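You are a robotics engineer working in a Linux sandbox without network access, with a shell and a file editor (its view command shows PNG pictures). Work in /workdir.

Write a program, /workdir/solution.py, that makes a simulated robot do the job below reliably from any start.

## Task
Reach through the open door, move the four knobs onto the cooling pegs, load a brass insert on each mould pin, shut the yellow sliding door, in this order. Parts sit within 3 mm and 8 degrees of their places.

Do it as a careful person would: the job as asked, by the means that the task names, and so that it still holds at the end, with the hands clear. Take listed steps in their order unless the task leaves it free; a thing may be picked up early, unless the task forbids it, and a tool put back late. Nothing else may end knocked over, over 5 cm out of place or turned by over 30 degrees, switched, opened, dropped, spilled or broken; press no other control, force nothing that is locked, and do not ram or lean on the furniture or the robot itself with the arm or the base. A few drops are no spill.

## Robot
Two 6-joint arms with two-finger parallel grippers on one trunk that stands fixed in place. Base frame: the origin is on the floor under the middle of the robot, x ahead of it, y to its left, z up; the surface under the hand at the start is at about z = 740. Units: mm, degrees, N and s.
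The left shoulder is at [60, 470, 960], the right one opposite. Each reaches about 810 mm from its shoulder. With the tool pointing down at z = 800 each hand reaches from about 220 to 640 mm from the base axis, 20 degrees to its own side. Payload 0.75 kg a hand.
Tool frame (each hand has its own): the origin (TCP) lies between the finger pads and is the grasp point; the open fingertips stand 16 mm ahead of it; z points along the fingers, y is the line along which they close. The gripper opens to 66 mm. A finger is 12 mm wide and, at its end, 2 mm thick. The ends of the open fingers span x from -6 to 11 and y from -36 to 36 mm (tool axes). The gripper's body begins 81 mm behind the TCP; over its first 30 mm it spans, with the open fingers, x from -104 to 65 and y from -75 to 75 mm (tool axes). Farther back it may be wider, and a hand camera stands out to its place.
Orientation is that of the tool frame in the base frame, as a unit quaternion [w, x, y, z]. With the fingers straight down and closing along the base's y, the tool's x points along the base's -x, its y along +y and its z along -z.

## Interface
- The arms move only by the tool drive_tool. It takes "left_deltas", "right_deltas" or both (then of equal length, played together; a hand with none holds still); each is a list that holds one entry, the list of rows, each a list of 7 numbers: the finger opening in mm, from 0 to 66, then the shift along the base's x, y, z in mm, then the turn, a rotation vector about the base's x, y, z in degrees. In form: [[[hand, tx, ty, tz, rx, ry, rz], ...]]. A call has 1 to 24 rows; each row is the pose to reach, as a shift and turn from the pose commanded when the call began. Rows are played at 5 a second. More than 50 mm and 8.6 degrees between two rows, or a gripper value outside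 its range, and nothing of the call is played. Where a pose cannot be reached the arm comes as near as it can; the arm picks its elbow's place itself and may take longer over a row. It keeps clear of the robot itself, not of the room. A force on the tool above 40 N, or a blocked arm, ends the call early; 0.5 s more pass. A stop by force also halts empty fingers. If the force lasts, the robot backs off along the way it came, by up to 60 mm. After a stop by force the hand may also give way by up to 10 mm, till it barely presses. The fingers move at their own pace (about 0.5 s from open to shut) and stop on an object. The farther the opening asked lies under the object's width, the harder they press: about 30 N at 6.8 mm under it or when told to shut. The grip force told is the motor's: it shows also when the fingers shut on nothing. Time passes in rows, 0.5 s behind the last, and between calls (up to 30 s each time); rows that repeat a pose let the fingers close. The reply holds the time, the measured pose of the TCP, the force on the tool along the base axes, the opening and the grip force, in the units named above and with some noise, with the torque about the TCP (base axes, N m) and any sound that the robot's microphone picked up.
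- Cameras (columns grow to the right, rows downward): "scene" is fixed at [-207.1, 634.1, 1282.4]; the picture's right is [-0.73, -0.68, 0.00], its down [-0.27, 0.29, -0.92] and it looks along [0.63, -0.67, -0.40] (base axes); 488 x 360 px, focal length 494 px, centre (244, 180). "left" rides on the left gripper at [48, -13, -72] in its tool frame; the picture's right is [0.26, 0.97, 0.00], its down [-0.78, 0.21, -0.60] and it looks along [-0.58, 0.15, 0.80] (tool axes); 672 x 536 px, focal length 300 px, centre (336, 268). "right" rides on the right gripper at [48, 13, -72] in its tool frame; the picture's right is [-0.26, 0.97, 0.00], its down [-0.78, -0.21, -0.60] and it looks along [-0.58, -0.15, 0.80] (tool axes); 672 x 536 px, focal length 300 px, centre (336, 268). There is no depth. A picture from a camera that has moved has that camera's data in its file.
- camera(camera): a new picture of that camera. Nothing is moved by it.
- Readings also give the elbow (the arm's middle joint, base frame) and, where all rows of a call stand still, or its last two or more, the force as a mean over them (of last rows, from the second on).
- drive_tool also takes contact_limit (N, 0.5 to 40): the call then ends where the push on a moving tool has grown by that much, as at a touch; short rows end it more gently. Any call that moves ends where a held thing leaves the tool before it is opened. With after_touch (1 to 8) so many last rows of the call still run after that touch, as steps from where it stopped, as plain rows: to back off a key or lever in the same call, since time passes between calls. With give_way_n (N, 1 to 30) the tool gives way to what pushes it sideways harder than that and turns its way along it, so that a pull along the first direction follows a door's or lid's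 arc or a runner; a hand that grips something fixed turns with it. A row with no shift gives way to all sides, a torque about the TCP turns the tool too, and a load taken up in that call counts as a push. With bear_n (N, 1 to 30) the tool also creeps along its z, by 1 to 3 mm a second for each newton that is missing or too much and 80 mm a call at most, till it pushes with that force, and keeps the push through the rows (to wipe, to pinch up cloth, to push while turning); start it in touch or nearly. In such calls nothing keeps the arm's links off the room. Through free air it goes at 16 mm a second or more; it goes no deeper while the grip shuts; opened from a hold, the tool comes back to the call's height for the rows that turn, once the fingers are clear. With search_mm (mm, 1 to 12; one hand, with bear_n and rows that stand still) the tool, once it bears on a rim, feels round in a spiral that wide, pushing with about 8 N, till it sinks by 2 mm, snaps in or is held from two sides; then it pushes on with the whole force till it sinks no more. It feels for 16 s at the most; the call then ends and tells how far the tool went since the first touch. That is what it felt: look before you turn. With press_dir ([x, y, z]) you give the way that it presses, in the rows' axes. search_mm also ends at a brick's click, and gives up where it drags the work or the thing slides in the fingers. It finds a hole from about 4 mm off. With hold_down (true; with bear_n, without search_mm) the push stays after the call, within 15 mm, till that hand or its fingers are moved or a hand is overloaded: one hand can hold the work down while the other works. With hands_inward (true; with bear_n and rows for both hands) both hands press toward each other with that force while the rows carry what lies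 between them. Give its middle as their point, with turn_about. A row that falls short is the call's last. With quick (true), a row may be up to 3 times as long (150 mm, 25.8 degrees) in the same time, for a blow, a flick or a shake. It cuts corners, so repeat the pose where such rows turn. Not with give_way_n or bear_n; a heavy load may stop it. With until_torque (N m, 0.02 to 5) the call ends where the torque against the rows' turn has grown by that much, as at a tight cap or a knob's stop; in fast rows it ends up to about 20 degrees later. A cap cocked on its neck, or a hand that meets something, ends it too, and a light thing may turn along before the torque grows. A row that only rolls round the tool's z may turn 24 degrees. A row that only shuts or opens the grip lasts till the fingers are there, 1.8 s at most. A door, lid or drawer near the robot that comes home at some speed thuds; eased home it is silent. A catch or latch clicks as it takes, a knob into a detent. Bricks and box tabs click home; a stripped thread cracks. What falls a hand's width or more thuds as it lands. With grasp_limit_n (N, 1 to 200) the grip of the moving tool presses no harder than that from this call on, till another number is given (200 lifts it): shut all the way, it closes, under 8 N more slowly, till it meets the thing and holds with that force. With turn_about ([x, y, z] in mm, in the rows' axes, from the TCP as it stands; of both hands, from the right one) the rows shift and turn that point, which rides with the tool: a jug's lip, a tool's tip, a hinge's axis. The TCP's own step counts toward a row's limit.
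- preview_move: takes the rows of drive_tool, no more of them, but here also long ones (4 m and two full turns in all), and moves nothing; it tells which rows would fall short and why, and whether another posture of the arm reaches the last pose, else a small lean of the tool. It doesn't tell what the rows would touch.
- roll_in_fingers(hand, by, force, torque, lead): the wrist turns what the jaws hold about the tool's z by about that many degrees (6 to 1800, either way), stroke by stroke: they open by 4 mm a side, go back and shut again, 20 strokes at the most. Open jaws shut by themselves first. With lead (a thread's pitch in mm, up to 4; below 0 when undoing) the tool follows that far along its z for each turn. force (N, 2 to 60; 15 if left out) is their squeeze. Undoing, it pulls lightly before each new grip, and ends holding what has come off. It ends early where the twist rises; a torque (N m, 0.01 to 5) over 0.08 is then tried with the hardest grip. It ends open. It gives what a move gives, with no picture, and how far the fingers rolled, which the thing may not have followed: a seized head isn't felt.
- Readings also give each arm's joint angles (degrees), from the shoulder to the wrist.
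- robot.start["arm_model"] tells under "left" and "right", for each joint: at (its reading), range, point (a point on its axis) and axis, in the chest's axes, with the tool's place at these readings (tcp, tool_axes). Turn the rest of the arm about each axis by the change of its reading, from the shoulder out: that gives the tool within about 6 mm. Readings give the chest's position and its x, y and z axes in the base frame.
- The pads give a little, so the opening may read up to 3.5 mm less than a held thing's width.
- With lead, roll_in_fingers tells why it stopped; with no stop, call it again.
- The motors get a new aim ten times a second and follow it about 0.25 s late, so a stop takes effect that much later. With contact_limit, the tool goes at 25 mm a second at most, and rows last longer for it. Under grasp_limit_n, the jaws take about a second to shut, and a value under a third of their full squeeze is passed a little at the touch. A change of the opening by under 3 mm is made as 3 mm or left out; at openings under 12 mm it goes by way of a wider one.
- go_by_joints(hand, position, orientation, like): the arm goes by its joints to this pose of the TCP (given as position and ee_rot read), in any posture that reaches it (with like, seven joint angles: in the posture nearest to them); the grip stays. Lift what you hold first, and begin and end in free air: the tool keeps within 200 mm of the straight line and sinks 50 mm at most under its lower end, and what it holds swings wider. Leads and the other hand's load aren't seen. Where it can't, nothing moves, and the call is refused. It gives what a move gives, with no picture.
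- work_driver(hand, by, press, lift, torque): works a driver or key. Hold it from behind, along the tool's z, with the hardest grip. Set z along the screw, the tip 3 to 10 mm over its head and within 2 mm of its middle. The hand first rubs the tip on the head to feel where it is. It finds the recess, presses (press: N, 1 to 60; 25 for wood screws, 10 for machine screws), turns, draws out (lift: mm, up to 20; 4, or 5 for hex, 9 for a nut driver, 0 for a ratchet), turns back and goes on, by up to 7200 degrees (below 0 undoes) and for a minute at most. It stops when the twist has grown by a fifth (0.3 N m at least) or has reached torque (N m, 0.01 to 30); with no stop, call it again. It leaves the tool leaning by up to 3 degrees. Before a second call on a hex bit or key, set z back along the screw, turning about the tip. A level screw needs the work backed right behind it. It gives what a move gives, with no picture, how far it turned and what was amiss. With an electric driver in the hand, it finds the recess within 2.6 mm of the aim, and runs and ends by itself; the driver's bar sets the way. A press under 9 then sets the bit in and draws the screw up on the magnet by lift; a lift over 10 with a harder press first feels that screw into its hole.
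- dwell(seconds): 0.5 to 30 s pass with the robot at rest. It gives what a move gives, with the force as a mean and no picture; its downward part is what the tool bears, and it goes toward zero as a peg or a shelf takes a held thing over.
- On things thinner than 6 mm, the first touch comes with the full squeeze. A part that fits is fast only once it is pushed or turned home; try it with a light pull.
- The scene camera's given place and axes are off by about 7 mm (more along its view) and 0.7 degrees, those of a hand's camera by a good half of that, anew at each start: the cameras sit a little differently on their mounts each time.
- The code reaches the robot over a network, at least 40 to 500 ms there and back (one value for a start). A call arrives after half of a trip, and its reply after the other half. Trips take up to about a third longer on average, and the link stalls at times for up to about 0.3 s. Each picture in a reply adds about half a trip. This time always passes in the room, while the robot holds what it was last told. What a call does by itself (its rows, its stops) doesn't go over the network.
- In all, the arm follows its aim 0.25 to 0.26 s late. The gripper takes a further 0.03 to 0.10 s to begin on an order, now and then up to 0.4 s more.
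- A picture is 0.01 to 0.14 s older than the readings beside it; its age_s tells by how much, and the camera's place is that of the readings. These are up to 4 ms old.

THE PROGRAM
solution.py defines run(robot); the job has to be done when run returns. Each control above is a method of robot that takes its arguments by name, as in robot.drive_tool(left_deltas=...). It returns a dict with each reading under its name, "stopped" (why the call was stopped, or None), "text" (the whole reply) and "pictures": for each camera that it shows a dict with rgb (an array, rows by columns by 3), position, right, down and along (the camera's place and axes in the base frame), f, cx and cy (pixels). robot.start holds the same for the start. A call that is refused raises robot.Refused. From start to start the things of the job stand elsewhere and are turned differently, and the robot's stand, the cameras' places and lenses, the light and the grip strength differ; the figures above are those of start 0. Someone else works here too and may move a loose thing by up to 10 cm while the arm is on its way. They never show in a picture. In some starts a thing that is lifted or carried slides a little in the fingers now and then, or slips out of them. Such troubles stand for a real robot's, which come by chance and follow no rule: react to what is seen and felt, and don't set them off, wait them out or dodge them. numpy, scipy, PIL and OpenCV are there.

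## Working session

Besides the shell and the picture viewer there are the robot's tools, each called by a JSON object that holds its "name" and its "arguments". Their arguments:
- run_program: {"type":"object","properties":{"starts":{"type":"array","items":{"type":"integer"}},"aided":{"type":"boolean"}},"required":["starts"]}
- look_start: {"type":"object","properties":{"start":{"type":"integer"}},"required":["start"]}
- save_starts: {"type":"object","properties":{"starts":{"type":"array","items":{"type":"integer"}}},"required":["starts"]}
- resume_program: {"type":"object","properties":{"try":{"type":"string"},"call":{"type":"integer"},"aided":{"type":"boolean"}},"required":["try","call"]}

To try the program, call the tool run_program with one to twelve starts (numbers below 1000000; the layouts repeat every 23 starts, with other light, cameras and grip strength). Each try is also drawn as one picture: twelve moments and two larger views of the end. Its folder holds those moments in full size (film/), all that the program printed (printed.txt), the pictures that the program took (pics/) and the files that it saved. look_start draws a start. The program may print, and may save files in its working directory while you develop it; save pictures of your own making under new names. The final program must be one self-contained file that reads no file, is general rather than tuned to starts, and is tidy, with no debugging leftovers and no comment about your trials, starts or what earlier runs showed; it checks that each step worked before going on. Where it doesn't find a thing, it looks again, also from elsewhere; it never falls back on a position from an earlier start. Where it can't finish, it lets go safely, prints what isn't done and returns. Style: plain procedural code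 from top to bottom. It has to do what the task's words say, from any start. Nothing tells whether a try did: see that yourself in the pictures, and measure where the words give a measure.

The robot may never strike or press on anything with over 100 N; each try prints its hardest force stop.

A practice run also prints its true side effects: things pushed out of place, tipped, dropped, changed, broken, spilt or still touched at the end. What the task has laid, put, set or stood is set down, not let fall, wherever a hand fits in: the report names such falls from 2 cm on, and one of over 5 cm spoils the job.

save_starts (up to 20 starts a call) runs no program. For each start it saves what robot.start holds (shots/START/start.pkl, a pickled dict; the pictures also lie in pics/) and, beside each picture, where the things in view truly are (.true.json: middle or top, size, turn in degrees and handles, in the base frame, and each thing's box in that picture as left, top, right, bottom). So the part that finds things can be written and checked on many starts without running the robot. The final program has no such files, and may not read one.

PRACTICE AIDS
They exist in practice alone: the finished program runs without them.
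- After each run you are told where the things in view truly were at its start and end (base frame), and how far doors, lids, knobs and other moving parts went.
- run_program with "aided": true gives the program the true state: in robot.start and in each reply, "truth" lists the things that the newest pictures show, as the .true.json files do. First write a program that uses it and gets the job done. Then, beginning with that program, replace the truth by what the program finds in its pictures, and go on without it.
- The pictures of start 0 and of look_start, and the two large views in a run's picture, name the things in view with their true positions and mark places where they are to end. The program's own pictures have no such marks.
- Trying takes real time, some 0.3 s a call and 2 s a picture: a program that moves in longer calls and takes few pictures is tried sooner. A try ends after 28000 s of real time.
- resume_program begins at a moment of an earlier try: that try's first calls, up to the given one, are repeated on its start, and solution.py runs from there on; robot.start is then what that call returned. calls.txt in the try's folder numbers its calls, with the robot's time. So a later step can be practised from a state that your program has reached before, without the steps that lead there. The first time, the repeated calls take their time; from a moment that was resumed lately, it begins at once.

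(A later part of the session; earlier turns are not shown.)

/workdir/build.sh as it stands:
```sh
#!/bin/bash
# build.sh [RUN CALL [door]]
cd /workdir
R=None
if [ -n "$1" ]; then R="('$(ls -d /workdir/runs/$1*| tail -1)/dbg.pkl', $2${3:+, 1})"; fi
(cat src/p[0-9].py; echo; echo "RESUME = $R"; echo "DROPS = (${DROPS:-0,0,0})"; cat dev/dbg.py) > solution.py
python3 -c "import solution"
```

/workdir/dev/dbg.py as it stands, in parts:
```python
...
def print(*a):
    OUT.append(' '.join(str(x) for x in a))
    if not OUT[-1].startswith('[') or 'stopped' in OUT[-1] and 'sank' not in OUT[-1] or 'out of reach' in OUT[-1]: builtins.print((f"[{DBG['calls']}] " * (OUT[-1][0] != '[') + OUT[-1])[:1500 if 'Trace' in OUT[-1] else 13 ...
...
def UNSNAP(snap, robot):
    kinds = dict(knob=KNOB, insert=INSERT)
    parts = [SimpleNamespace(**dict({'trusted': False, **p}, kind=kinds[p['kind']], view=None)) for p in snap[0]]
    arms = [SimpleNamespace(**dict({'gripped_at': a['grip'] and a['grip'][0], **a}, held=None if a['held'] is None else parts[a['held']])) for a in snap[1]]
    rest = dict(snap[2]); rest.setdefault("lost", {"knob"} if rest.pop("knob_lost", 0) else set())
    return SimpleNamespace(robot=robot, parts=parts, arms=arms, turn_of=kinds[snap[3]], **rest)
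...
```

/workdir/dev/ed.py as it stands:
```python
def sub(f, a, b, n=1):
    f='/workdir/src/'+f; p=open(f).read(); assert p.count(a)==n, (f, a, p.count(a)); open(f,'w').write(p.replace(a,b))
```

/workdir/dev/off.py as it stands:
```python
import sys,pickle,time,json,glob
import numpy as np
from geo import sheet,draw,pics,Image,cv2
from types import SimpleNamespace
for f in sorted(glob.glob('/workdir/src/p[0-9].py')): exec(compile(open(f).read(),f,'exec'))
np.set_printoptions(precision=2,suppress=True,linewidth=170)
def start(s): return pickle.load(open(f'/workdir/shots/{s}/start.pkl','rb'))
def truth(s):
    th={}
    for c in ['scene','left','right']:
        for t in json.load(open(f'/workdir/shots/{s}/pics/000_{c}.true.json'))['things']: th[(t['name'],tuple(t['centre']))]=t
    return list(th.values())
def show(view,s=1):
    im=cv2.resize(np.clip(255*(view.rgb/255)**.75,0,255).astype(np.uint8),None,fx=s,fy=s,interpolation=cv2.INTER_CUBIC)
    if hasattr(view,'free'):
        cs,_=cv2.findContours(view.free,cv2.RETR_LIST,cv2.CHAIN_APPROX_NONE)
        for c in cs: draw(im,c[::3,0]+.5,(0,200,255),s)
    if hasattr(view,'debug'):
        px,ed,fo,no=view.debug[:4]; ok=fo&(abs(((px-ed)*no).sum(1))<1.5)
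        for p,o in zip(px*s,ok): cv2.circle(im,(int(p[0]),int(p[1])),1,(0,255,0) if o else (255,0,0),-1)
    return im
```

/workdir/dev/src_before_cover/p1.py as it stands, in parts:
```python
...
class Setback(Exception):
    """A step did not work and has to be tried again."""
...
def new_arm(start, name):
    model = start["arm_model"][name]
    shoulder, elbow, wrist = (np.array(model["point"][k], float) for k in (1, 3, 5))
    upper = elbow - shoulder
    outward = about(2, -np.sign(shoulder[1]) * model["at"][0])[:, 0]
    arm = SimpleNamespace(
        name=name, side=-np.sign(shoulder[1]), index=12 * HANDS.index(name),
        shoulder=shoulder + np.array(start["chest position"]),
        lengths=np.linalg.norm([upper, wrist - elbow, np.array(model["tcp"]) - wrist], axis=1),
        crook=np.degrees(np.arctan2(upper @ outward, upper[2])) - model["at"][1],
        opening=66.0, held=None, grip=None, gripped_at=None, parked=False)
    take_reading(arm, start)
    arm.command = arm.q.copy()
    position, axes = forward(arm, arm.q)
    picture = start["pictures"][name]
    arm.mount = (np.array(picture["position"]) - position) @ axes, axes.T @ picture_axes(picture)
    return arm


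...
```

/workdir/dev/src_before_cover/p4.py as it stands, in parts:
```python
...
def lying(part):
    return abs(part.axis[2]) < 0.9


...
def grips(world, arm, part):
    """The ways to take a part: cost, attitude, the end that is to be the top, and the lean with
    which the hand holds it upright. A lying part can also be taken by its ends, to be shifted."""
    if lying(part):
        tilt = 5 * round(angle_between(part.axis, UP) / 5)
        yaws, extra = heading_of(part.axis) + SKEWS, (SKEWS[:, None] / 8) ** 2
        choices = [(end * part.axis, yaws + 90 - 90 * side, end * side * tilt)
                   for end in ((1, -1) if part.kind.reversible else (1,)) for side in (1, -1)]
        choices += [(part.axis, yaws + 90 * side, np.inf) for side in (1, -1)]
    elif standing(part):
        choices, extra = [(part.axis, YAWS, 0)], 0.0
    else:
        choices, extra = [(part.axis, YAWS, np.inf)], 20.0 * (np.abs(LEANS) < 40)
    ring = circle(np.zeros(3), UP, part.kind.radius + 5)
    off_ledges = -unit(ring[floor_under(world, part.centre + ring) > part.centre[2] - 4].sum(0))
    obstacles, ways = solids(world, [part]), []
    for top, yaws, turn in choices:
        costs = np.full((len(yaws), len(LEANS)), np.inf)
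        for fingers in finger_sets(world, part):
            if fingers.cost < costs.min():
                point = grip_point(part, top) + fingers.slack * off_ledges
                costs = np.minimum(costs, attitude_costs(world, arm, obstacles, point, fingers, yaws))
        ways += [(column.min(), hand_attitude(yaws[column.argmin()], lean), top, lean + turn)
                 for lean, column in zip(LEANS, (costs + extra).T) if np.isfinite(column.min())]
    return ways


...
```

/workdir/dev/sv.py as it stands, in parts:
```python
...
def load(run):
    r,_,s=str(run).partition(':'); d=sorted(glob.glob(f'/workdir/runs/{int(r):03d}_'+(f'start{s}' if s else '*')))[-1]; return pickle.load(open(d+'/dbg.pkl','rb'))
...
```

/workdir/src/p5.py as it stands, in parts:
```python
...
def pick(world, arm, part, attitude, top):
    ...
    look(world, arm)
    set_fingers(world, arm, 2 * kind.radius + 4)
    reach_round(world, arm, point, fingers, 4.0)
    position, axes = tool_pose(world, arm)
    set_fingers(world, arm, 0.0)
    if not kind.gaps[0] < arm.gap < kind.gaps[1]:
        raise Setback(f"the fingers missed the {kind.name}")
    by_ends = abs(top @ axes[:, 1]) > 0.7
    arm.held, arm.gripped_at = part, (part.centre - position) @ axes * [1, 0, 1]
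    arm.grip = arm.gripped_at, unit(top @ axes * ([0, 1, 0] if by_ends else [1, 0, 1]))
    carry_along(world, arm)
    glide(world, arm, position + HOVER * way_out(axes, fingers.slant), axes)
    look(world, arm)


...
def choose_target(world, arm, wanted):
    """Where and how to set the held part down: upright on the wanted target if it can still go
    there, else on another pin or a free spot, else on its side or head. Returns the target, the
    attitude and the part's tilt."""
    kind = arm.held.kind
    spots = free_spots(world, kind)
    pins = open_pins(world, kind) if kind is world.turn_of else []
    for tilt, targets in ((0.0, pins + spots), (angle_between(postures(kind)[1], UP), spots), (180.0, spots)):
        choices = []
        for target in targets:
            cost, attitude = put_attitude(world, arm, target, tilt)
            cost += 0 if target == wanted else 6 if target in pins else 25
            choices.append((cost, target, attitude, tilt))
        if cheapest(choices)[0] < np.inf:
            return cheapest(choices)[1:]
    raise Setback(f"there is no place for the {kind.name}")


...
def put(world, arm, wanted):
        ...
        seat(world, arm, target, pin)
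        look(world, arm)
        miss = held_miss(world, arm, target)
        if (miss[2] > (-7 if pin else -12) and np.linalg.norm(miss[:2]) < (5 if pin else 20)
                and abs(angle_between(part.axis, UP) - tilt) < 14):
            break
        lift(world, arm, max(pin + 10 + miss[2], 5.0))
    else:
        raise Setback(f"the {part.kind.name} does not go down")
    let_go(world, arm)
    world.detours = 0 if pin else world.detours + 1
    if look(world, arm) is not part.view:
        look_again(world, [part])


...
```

```bash
cd /workdir/dev && grep -B22 -A12 "does not go down" ../runs/034_start135/log.txt | cut -c1-165; grep -B4 -A4 "does not match" ../runs/034_start138/log.txt | cut -c1-165
```

```text
[61] grip 58.0 [-0.9  0.9 -2.7]
[63] view 16 right 111/111 123/127 0/0 37/92 0/0 K4 I4
[63] grip 58.0 [-0.9  0.9 -2.7]
[69] at grip [-0.9 -0.8  1. ] [0.9 1.1 1.8]
[70] view 17 right 107/107 78/88 0/0 47/55 0/0 K4 I4
[71] at grip [-0.9 -0.9  1. ] [1.4 1.9 0.8]
[72] gap 43.4
[74] view 18 right 76/77 110/117 0/0 70/105 0/0 K4 I4 held [5.  0.5 7.7] -1.4 -0.1 score 0.45 shown 1.00 ERR [-2.3  2.4  0.1] tilt 12 20
[74] put ('cooling', (-193.0, -155.0, 752.0)) 0.0 [ 0.  0. -1.]
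[77] view 19 right 77/78 77/79 94/94 0/0 0/0 K4 I4 held [6.4 0.7 7.1] 5.6 -0.1 score 0.77 shown 1.00 ERR [-2.3  2.5  0.3] tilt 8 15
[79] view 20 right 19/19 20/20 77/77 0/0 0/0 K4 I4 held [6.4 0.8 6.6] 5.2 0.0 score 0.84 shown 1.00 ERR [-1.6  2.2  1.3] tilt 0 18
[85] lower [-1.   0.2 -8.2] [-0.9  1.3  0. ] [-5.3 -6.7 11.2]
[87] view 21 right 19/19 7/7 64/64 0/0 0/0 K4 I4 held [6.5 0.7 6.7] 4.9 0.2 score 0.76 shown 1.00 ERR [-2.   2.   0.8] tilt 3 18
[90] view 22 right 19/19 19/20 79/79 0/0 0/0 K4 I4 held [6.4 0.8 6.7] 4.6 0.4 score 0.74 shown 1.00 ERR [-1.7  1.8  1.6] tilt 1 18
[96] lower [-0.7  0.3 -8.4] [ 0.9  2.1 -0.2] [-4.  -3.8  8.4]
[98] view 23 right 18/18 6/7 63/63 0/0 0/0 K4 I4 held [6.4 0.8 6.7] 4.4 0.5 score 0.71 shown 1.00 ERR [-2.   1.7  1.1] tilt 3 19
[101] view 24 right 19/19 21/21 79/79 0/0 0/0 K4 I4 held [6.4 0.8 6.6] 4.3 0.6 score 0.80 shown 1.00 ERR [-2.   2.3  0.9] tilt 1 18
[108] lower [-0.9  0.  -8.1] [-0.7  1.4 -0. ] [-4.5 -5.1  9.8]
[110] view 25 right 18/18 9/9 64/64 0/0 0/0 K4 I4 held [6.5 0.9 6.5] 4.3 0.7 score 0.75 shown 1.00 ERR [-2.1  1.5  0.9] tilt 2 18
[113] view 26 right 18/18 24/24 77/77 0/0 0/0 K4 I4 held [6.4 0.8 6.6] 4.1 0.8 score 0.80 shown 1.00 ERR [-1.7  2.5  1.3] tilt 0 18
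[119] lower [-0.4  0.1 -8.4] [-0.5  0.6  0. ] [-2.  -2.1  9.1]
[121] view 27 right 18/18 9/9 65/65 0/0 0/0 K4 I4 held [6.3 0.9 6.5] 4.1 0.9 score 0.67 shown 1.00 ERR [-1.9  2.4  1.2] tilt 2 18
Setback: the knob does not go down.
[123] put ('cooling', (-193.0, -155.0, 752.0)) 0.0 [-0.1 -0.  -1. ]
[125] view 28 right 22/22 36/37 74/76 0/0 0/0 K4 I4 held [6.4 0.9 6.5] 4.1 1.0 score 0.77 shown 1.00 ERR [-2.4  2.3  1.6] tilt 0 18
[127] view 29 right 21/21 27/27 70/70 0/0 0/0 K4 I4 held [6.4 0.8 6.6] 4.1 1.1 score 0.79 shown 1.00 ERR [-2.3  2.6  1.5] tilt 0 18
[134] lower [-0.5  0.2 -8.2] [ 0.9  1.6 -0.2] [-4.6 -3.9 12. ]
[136] view 30 right 20/20 13/14 58/58 0/0 0/0 K4 I4 held [6.8 0.7 5. ] 4.9 1.0 score 0.74 shown 1.00 ERR [-2.2  1.6  2.5] tilt 2 18
[139] view 31 right 21/21 25/25 69/69 0/0 0/0 K4 I4 held [7.  0.4 5. ] 5.8 0.9 score 0.87 shown 1.00 ERR [-2.5  1.   3.1] tilt 1 18
[146] lower [ -0.6   0.3 -10. ] [ 0.7  2.1 -0.2] [-2.6 -3.9  9.7]
[148]    the right tool went since the first touch: [-0.5, 0.2, -1.7]
[148] lower [-0.3  0.1 -8. ] [0. 0. 0.] [-1.   9.4  7.2]
[150] view 32 right 21/21 13/13 58/58 0/0 0/0 K4 I4 held [6.9 0.1 4.9] 6.0 1.0 score 0.75 shown 1.00 ERR [-1.   1.1  1.9] tilt 1 16
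[153] view 33 right 21/21 19/19 70/70 0/0 0/0 K4 I4 held [ 6.7 -0.2  4.7] 7.9 1.0 score 0.81 shown 1.00 ERR [-1.5  0.7  2.7] tilt 1 13
[159] lower [-0.6  0.5 -9.7] [-1.5  2.5 -0. ] [-2.3 -4.4  4.1]
[241] view 50 left 88/129 53/70 0/0 0/0 13/13 K4 I4
[241] grip 34.0 [-0.  -0.   1.2]
[245] at grip [ 0.6 -0.3 -1.3] [-2.7  4.5  2. ]
[246] view 51 left 21/57 22/55 0/0 0/0 6/6 K4 I4
Setback: the picture does not match the machine.
[248] job 1.8 left insert [385.1  54.9 763. ] [-0. -0.  1.] ('mould', (-42.2, 43.6, 835.0)) [ 0.3  0.  -0.9]
[248] grip 34.0 [-0.  -0.   1.2]
[251] view 52 left 100/127 62/80 0/0 0/0 12/12 K4 I4
[251] grip 34.0 [-0.  -0.   1.2]
```

```bash
cd /workdir/dev && sed -n '/\[159\] lower/,/\[190\]/p' ../runs/034_start135/log.txt | cut -c1-165 | head -24; python3 sv.py 34:135 16 17 18 20 | cut -c1-140 | grep -v "T brass\|T yel\|T leaf"
```

```text
[159] lower [-0.6  0.5 -9.7] [-1.5  2.5 -0. ] [-2.3 -4.4  4.1]
[161]    the right tool went since the first touch: [-0.3, 1.4, -5.4]
[161] lower [-0.4 -0.5 -3.9] [0. 0. 0.] [-1.   4.9  6.7]
[163] view 34 right 19/19 0/0 57/57 0/0 0/0 K4 I4 held [ 6.8 -1.2  4.6] 9.4 0.9 score 1.14 shown 1.00 ERR [0.  0.4 0.9] tilt 0 8
[166] view 35 right 26/26 25/25 83/83 0/0 0/0 K4 I4
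[166] job 2.1 right knob [ 564.9 -157.2  849.1] [-0. -0.  1.] ('cooling', (-193.0, -225.0, 752.0)) [ 0.3  0.2 -0.9]
[166] grip 58.0 [ 0.  0. -3.]
[170] view 36 right 83/111 79/87 0/0 0/0 0/0 K4 I4
[170] grip 58.0 [ 0.  0. -3.]
[175] at grip [-0.2 -0.5 -0.5] [-4. -2.  3.]
[176] view 37 right 65/89 63/68 0/0 0/0 0/0 K4 I4
[179] at grip [-0.4  0.6 -0.5] [ 0.2  0.9 -3.6]
[180] gap 41.2
[181]    stopped in row 8 (right hand): the held thing left the tool; the commanded pose is now the measured one
Setback: the knob slipped out of the fingers.
[183] search ['knob']
[186] view 38 right 112/129 80/126 0/0 0/0 0/0 K4 I4
[186] job 2.5 right knob [ 560.6 -151.6  858.3] [-0.2  0.4  0.9] ('cooling', (-193.0, -225.0, 752.0)) [ 0.2  0.1 -1. ]
[186] grip 58.0 [ 0.6 -1.2 -2.7]
[188] view 39 right 97/121 93/103 0/0 0/0 0/0 K4 I4
[188] grip 58.0 [ 0.6 -1.2 -2.7]
[195] at grip [-0.5  0.7  1.1] [ 2.3  0.7 -3.1]
[196] view 40 right 68/92 60/73 0/0 0/0 0/0 K4 I4
[198] at grip [-0.8  1.  -0.5] [-1.5 -1.7  1.9]
16 call 63 right gap 57.7 state [ 0.6 -0.5  1.  -2.7  0.3 -1.6  2.1 -1.9  0.5 -0.2 -0.3 -0. ] [ 521.8 -114.9    0.2   -0.     1.3   -0.1   -
     check knob [490.5 -93.  858.1] -> [492.1 -91.8 857.2] [0.25, -0.3, 0.92] 0.78 1.00
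     check knob [490.5 -93.  858.1] -> [491.  -92.6 858.8] [0.06, -0.37, 0.93] 0.81 1.00
     check knob [564.3 -69.  849.1] -> [563.9 -69.3 849.1] [-0.0, -0.0, 1.0] 1.01 0.70
     check insert [442.9  20.  763. ] -> [442.9  21.8 763. ] [-0.0, -0.0, 1.0] 1.28 1.00
     check insert [329.4  16.3 761. ] -> [328.4  17.5 761. ] [0.0, -0.0, 1.0] 1.25 0.98
     check insert [288.7 199.6 749. ] -> [286.4 200.8 749. ] [0.0, -0.0, 1.0] 0.92 0.63
     find insert [317.3  29.4 759.8] -> [323.   23.9 759.8] [-0.67, 0.74, 0.0] 0.57 0.50
     find insert [443.3  35.9 761.8] -> [444.1  28.4 761.8] [1.0, 0.02, 0.0] 0.59 0.53
     find insert [289.8 188.3 747.8] -> [284.7 196.4 747.8] [1.0, 0.03, 0.0] 0.53 0.47
     find insert [280.7 212.3 747.8] -> [283.2 205.  747.8] [-0.25, 0.97, -0.0] 0.54 0.38
      T fluted knob [495.0, -88.0, 856.0] 21 -71.0
      T fluted knob [332.0, -195.0, 766.0] 0 -81.0
      T fluted knob [567.0, -67.0, 849.0] 0 -90.0
      T fluted knob [567.0, -154.0, 849.0] 0 -90.0
17 call 70 right gap 57.7 state [ 0.6 -0.6  1.1 -2.6  0.4 -1.6  2.1 -1.9  0.5 -0.2 -0.3 -0. ] [ 521.8 -114.9    0.2   -0.     1.4   -0.1   -
     check knob [492.1 -91.8 857.2] -> [491.8 -91.5 857.5] [0.24, -0.29, 0.93] 0.66 1.00
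     check knob [492.1 -91.8 857.2] -> [490.7 -92.5 858.2] [0.08, -0.38, 0.92] 0.72 1.00
      T fluted knob [495.0, -88.0, 856.0] 21 -71.0
      T fluted knob [332.0, -195.0, 766.0] 0 -81.0
      T fluted knob [567.0, -67.0, 849.0] 0 -90.0
      T fluted knob [567.0, -154.0, 849.0] 0 -90.0
18 call 74 right gap 43.4 state [ 0.6 -0.5  1.1 -2.6  0.2 -1.6  2.1 -1.9  0.5 -0.2 -0.3 -0. ] [ 521.7 -114.9    0.2   -0.3    1.4   -0.1   -
     held knob [491.4 -91.1 892.1] -> [491.4 -91.1 892.1] [-0.06, -0.2, 0.98] 0.45 1.00
     check insert [442.9  21.7 763. ] -> [442.8  21.8 763. ] [-0.01, -0.0, 1.0] 1.30 1.00
     check insert [328.3  17.5 761. ] -> [328.4  17.3 761. ] [0.0, -0.0, 1.0] 1.21 1.00
     find insert [320.2  29.4 759.8] -> [322.7  23.8 759.8] [-0.69, 0.73, 0.0] 0.51 0.52
     find insert [443.2  35.8 761.8] -> [444.9  28.  761.8] [-0.98, 0.22, -0.0] 0.55 0.52
      T fluted knob [497.0, -89.0, 892.0] 20 -73.0
      T fluted knob [332.0, -195.0, 766.0] 0 -81.0
      T fluted knob [567.0, -67.0, 849.0] 0 -90.0
      T fluted knob [567.0, -154.0, 849.0] 0 -90.0
20 call 79 right gap 43.4 state [ 0.6 -0.6  1.1 -2.9  0.2 -1.4  2.1 -1.8  0.5 -0.2 -0.3 -0. ] [ 521.7 -114.9    0.2   -0.1    1.4   -0.1   -
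     held knob [ 327.1 -271.3  792.3] -> [ 327.1 -271.3  792.3] [0.0, 0.01, 1.0] 0.84 1.00
      T fluted knob [332.0, -269.0, 791.0] 18 -125.0
      T fluted knob [332.0, -195.0, 766.0] 0 -81.0
      T fluted knob [567.0, -67.0, 849.0] 0 -90.0
      T fluted knob [567.0, -154.0, 849.0] 0 -90.0
```

View /workdir/pics/sv.png

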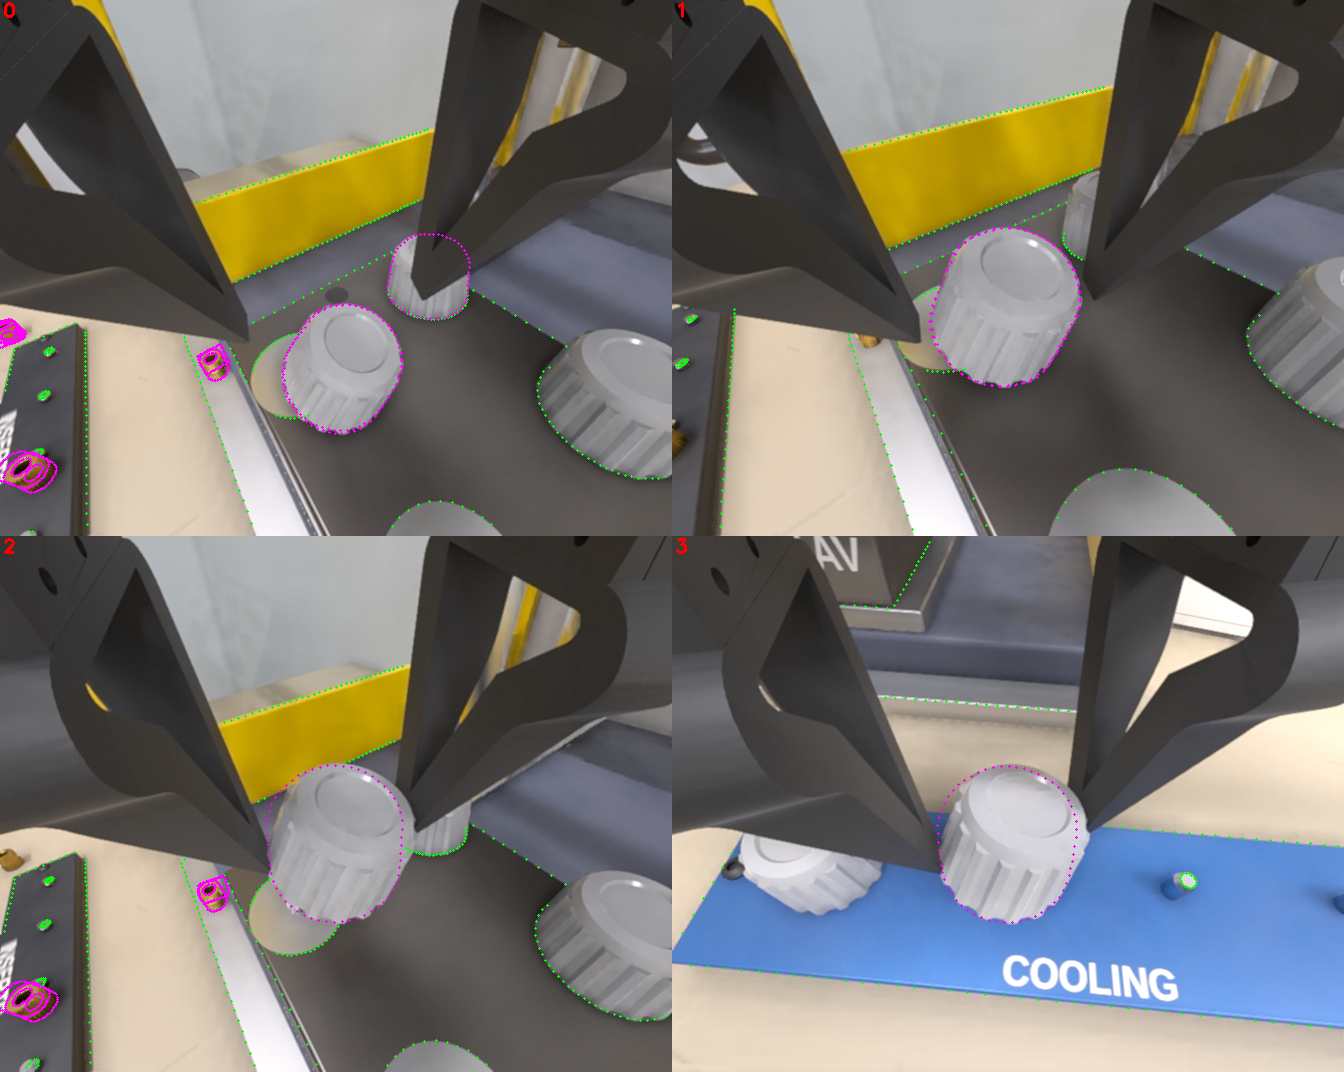

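```bash
cd /workdir/dev && python3 - <<'E'
from ed import sub
sub('p4.py', '''    which the hand holds it upright. A lying part can also be taken by its ends, to be shifted."""
    if lying(part):
''', '''    which the hand holds it upright. The fingers close across any tilt, but a lying part can also be
    taken by its ends, to be shifted."""
    if abs(part.axis[2]) < 0.975:
''')
sub('p5.py', '''            cost += 0 if target == wanted else 6 if target in pins else 25
''', '''            cost += 50 * (arm.cocked and target in pins) + (0 if target == wanted else 6 if target in pins else 25)
''')
sub('p5.py', '''    there, else on another pin or a free spot, else on its side or head. Returns the target, the
    attitude and the part's tilt."""''', '''    there, else on another pin or a free spot, else on its side or head. One that did not go down on
    a pin had better be gripped anew. Returns the target, the attitude and the part's tilt."""''')
sub('p5.py', '''    else:
        raise Setback(f"the {part.kind.name} does not go down")''', '''    else:
        arm.cocked = pin > 0
        raise Setback(f"the {part.kind.name} does not go down")''')
sub('p5.py', "    arm.held, arm.gripped_at = part, (part.centre", "    arm.held, arm.cocked, arm.gripped_at = part, False, (part.centre")
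sub('p1.py', "gripped_at=None, parked=False", "gripped_at=None, cocked=False, parked=False")
sub('../dev/dbg.py', "{'gripped_at': a[", "{'cocked': False, 'gripped_at': a[")
from sv import load
print(sorted(load('34:135')['snaps'])[:10], sorted(load('34:131')['snaps'])[:10])
E
cd .. && ./build.sh 034_start135 74
```

```text
[6, 10, 21, 41, 55, 58, 61, 74, 123, 166] [6, 11, 26, 47, 61, 64, 108, 124, 144, 163]
```

{"name": "resume_program", "arguments": {"try": "034_start135", "call": 74, "aided": true}}

```text
start 135: the program ran to its end; ended at 719 s after 358 calls; force stops 0; side effects: none; picture: runs/035_start135/film.png
truly, at the start (base frame, mm): fluted knob middle [509.0, -72.0, 849.0], turned -83.0 degrees; brass insert middle [410.0, 149.0, 749.0], turned 167.0 degrees; fluted knob middle [483.0, -154.0, 849.0], turned -90.0 degrees; brass insert middle [333.0, 20.0, 761.0], turned -138.0 degrees; fluted knob middle [567.0, -67.0, 849.0], turned -90.0 degrees; brass insert middle [292.0, 203.0, 749.0], turned 127.0 degrees; fluted knob middle [567.0, -154.0, 849.0], turned -90.0 degrees; brass insert middle [447.0, 25.0, 763.0], turned -63.0 degrees; yellow sliding door middle [444.0, 273.0, 1003.0], slid to 395.0 (shut 0.0, open 395.0)
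truly, at the end (base frame, mm): fluted knob middle [332.0, -265.0, 766.0], turned -106.0 degrees; brass insert middle [483.0, -67.0, 844.0], turned -161.0 degrees; fluted knob middle [332.0, -195.0, 766.0], turned -81.0 degrees; brass insert middle [567.0, -153.0, 844.0], turned -170.0 degrees; fluted knob middle [332.0, -405.0, 766.0], turned 167.0 degrees; fluted knob middle [332.0, -335.0, 766.0], turned 180.0 degrees; brass insert middle [483.0, -154.0, 844.0], turned -97.0 degrees; yellow sliding door middle [444.0, -122.0, 1003.0], slid to 0.0 (shut 0.0, open 395.0)
truly, parts that move: yellow sliding door slides from 0 (shut) to 395 (open) mm: 395 at the start, 0 to 395 on the way, 0 at the end
[107]    stopped in row 1 (right hand): the held thing left the tool; the commanded pose is now the measured one
[107] Setback: the knob slipped out of the fingers.
[432] Done.
[432] real 274 cpu 36
```

```bash
cd /workdir/dev && head -40 ../runs/035_start135/log.txt | cut -c1-165; python3 - <<'E'
from sv import *
D=load('35:135')
for s in D['steps']:
    if 98<=s[0]<=110: print(s[0],'gap',s[5],'F',s[6],s[7])
E
```

```text
[74] put ('cooling', (-193.0, -155.0, 752.0)) 0.0 [ 0.  0. -1.]
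[77] view 0 right 27/29 137/153 65/66 0/0 0/0 K4 I4 held [5.  0.5 7.5] -1.3 -0.2 score 0.64 shown 1.00 ERR [-1.2  2.6  0.4] tilt 1 15
[79] view 1 right 25/25 42/43 62/62 0/0 0/0 K4 I4 held [5.  0.4 7.6] -0.5 -0.2 score 0.67 shown 1.00 ERR [-1.   2.6  0.5] tilt 0 16
[88] lower [-1.2 -0.3 -5.5] [ 1.3  1.7 -0. ] [-3.5 -4.2 13.9]
[90] view 2 right 24/24 30/31 55/55 0/0 0/0 K4 I4 held [5.  0.3 7.5] -0.6 -0.2 score 0.76 shown 1.00 ERR [-0.8  3.1 -0.9] tilt 2 15
[93] view 3 right 33/33 47/47 72/72 0/0 0/0 K4 I4
[93] job 2.1 right knob [ 564.9 -157.2  849.1] [-0. -0.  1.] ('cooling', (-193.0, -225.0, 752.0)) [ 0.3  0.2 -0.9]
[93] grip 58.0 [ 0.  0. -3.]
[97] view 4 right 85/111 80/90 0/0 0/0 0/0 K4 I4
[97] grip 58.0 [ 0.  0. -3.]
[101] at grip [ 0.7  0.  -0.1] [-6.5 -4.   0. ]
[102] view 5 right 63/88 56/64 0/0 0/0 0/0 K4 I4
[103] at grip [ 0.4  0.1 -0.4] [-6.3 -4.3  0.5]
[104] gap 41.2
[106] view 6 right 79/102 89/96 0/0 0/0 0/0 K4 I4 held [ 2.1 -0.1  7.9] -18.3 0.0 score 0.14 shown 1.00 ERR [ 0.6  1.6 34.2] tilt 1 0
[106] put ('cooling', (-193.0, -225.0, 752.0)) 0.0 [ 0.2 -0.3 -0.9]
[107]    stopped in row 1 (right hand): the held thing left the tool; the commanded pose is now the measured one
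Setback: the knob slipped out of the fingers.
[109] search ['knob']
[112] view 7 right 132/170 188/215 0/0 56/69 19/32 K4 I4
[112] job 2.4 right knob [ 564.2 -156.7  849. ] [0. 0. 1.] ('cooling', (-193.0, -225.0, 752.0)) [ 0.3  0.2 -0.9]
[112] grip 58.0 [-0. -0. -3.]
[114] view 8 right 97/121 90/93 0/0 0/0 0/0 K4 I4
[114] grip 58.0 [-0. -0. -3.]
[118] at grip [ 0.5 -0.4 -0.4] [-5.5 -4.1  0.3]
[119] view 9 right 69/89 62/66 0/0 0/0 0/0 K4 I4
[120] at grip [ 0.3 -0.2 -0.7] [-5.9 -4.4 -0.5]
[121] gap 41.2
[123] view 10 right 86/99 92/96 0/0 0/0 0/0 K4 I4 held [ 2.4 -0.3  7.6] -23.7 -0.1 score 1.17 shown 1.00 ERR [0.4 0.1 0.4] tilt 6 1
[123] put ('cooling', (-193.0, -225.0, 752.0)) 0.0 [ 0.2 -0.3 -0.9]
[127] view 11 right 8/12 0/0 47/49 0/0 0/0 K4 I4 held [ 2.4 -0.5  7.8] -23.7 0.0 score 1.16 shown 1.00 ERR [-2.1 -0.   1.1] tilt 1 6
[129] view 12 right 4/8 0/0 28/28 0/0 0/0 K4 I4 held [ 2.6 -0.5  7.8] -23.7 0.0 score 1.24 shown 1.00 ERR [-1.8  0.3  1.6] tilt 0 5
[138] lower [-1.1 -0.6 -2. ] [ 0.3  1.  -0.6] [-5.4 -2.1 18.2]
[140] view 13 right 2/6 0/0 39/45 0/0 0/0 K4 I4 held [ 2.4 -0.5  7.6] -24.1 -0.0 score 1.10 shown 1.00 ERR [-2.6  0.9  1.7] tilt 3 3
[143] view 14 right 3/7 0/0 59/61 0/0 0/0 K4 I4
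[143] job 4.5 right knob [564.2 -68.7 849.1] [-0. -0.  1.] ('cooling', (-193.0, -295.0, 752.0)) [ 0.4  0.4 -0.8]
[143] grip 58.0 [ 0.  0. -3.]
[147] view 15 right 113/151 60/60 0/0 0/0 0/0 K4 I4
[147] grip 58.0 [ 0.  0. -3.]
[150] at grip [ 0.3  0.2 -1.6] [-6.4 -4.8  0.9]
98 gap 56.8 F [-0.1 -0.5  2.4] None
99 gap 56.8 F [-3.2 -1.6  0.9] None
100 gap 56.8 F [-5.7 -3.6  0.6] None
101 gap 56.8 F [-6.5 -4.   0. ] None
103 gap 47.9 F [-6.3 -4.3  0.5] None
104 gap 41.2 F [-4.9 -3.2  1.5] None
105 gap 42.3 F [ 1.   1.5 -3.1] None
107 gap 0.0 F [-1.3  0.   0.2] stopped in row 1 (right hand): the held thing left the tool; the commanded pose is now the measured one
108 gap 0.0 F [0.  0.  0.7] None
109 gap 19.9 F [-1.4 -1.5 -0.5] None
110 gap 19.9 F [7.  4.7 0.2] None
```

```bash
cd /workdir && (cd dev && python3 t23.py 0 23 | grep -c "FAIL\|NOPATH"); DROPS=2,1,3 ./build.sh
```

```text
0
```

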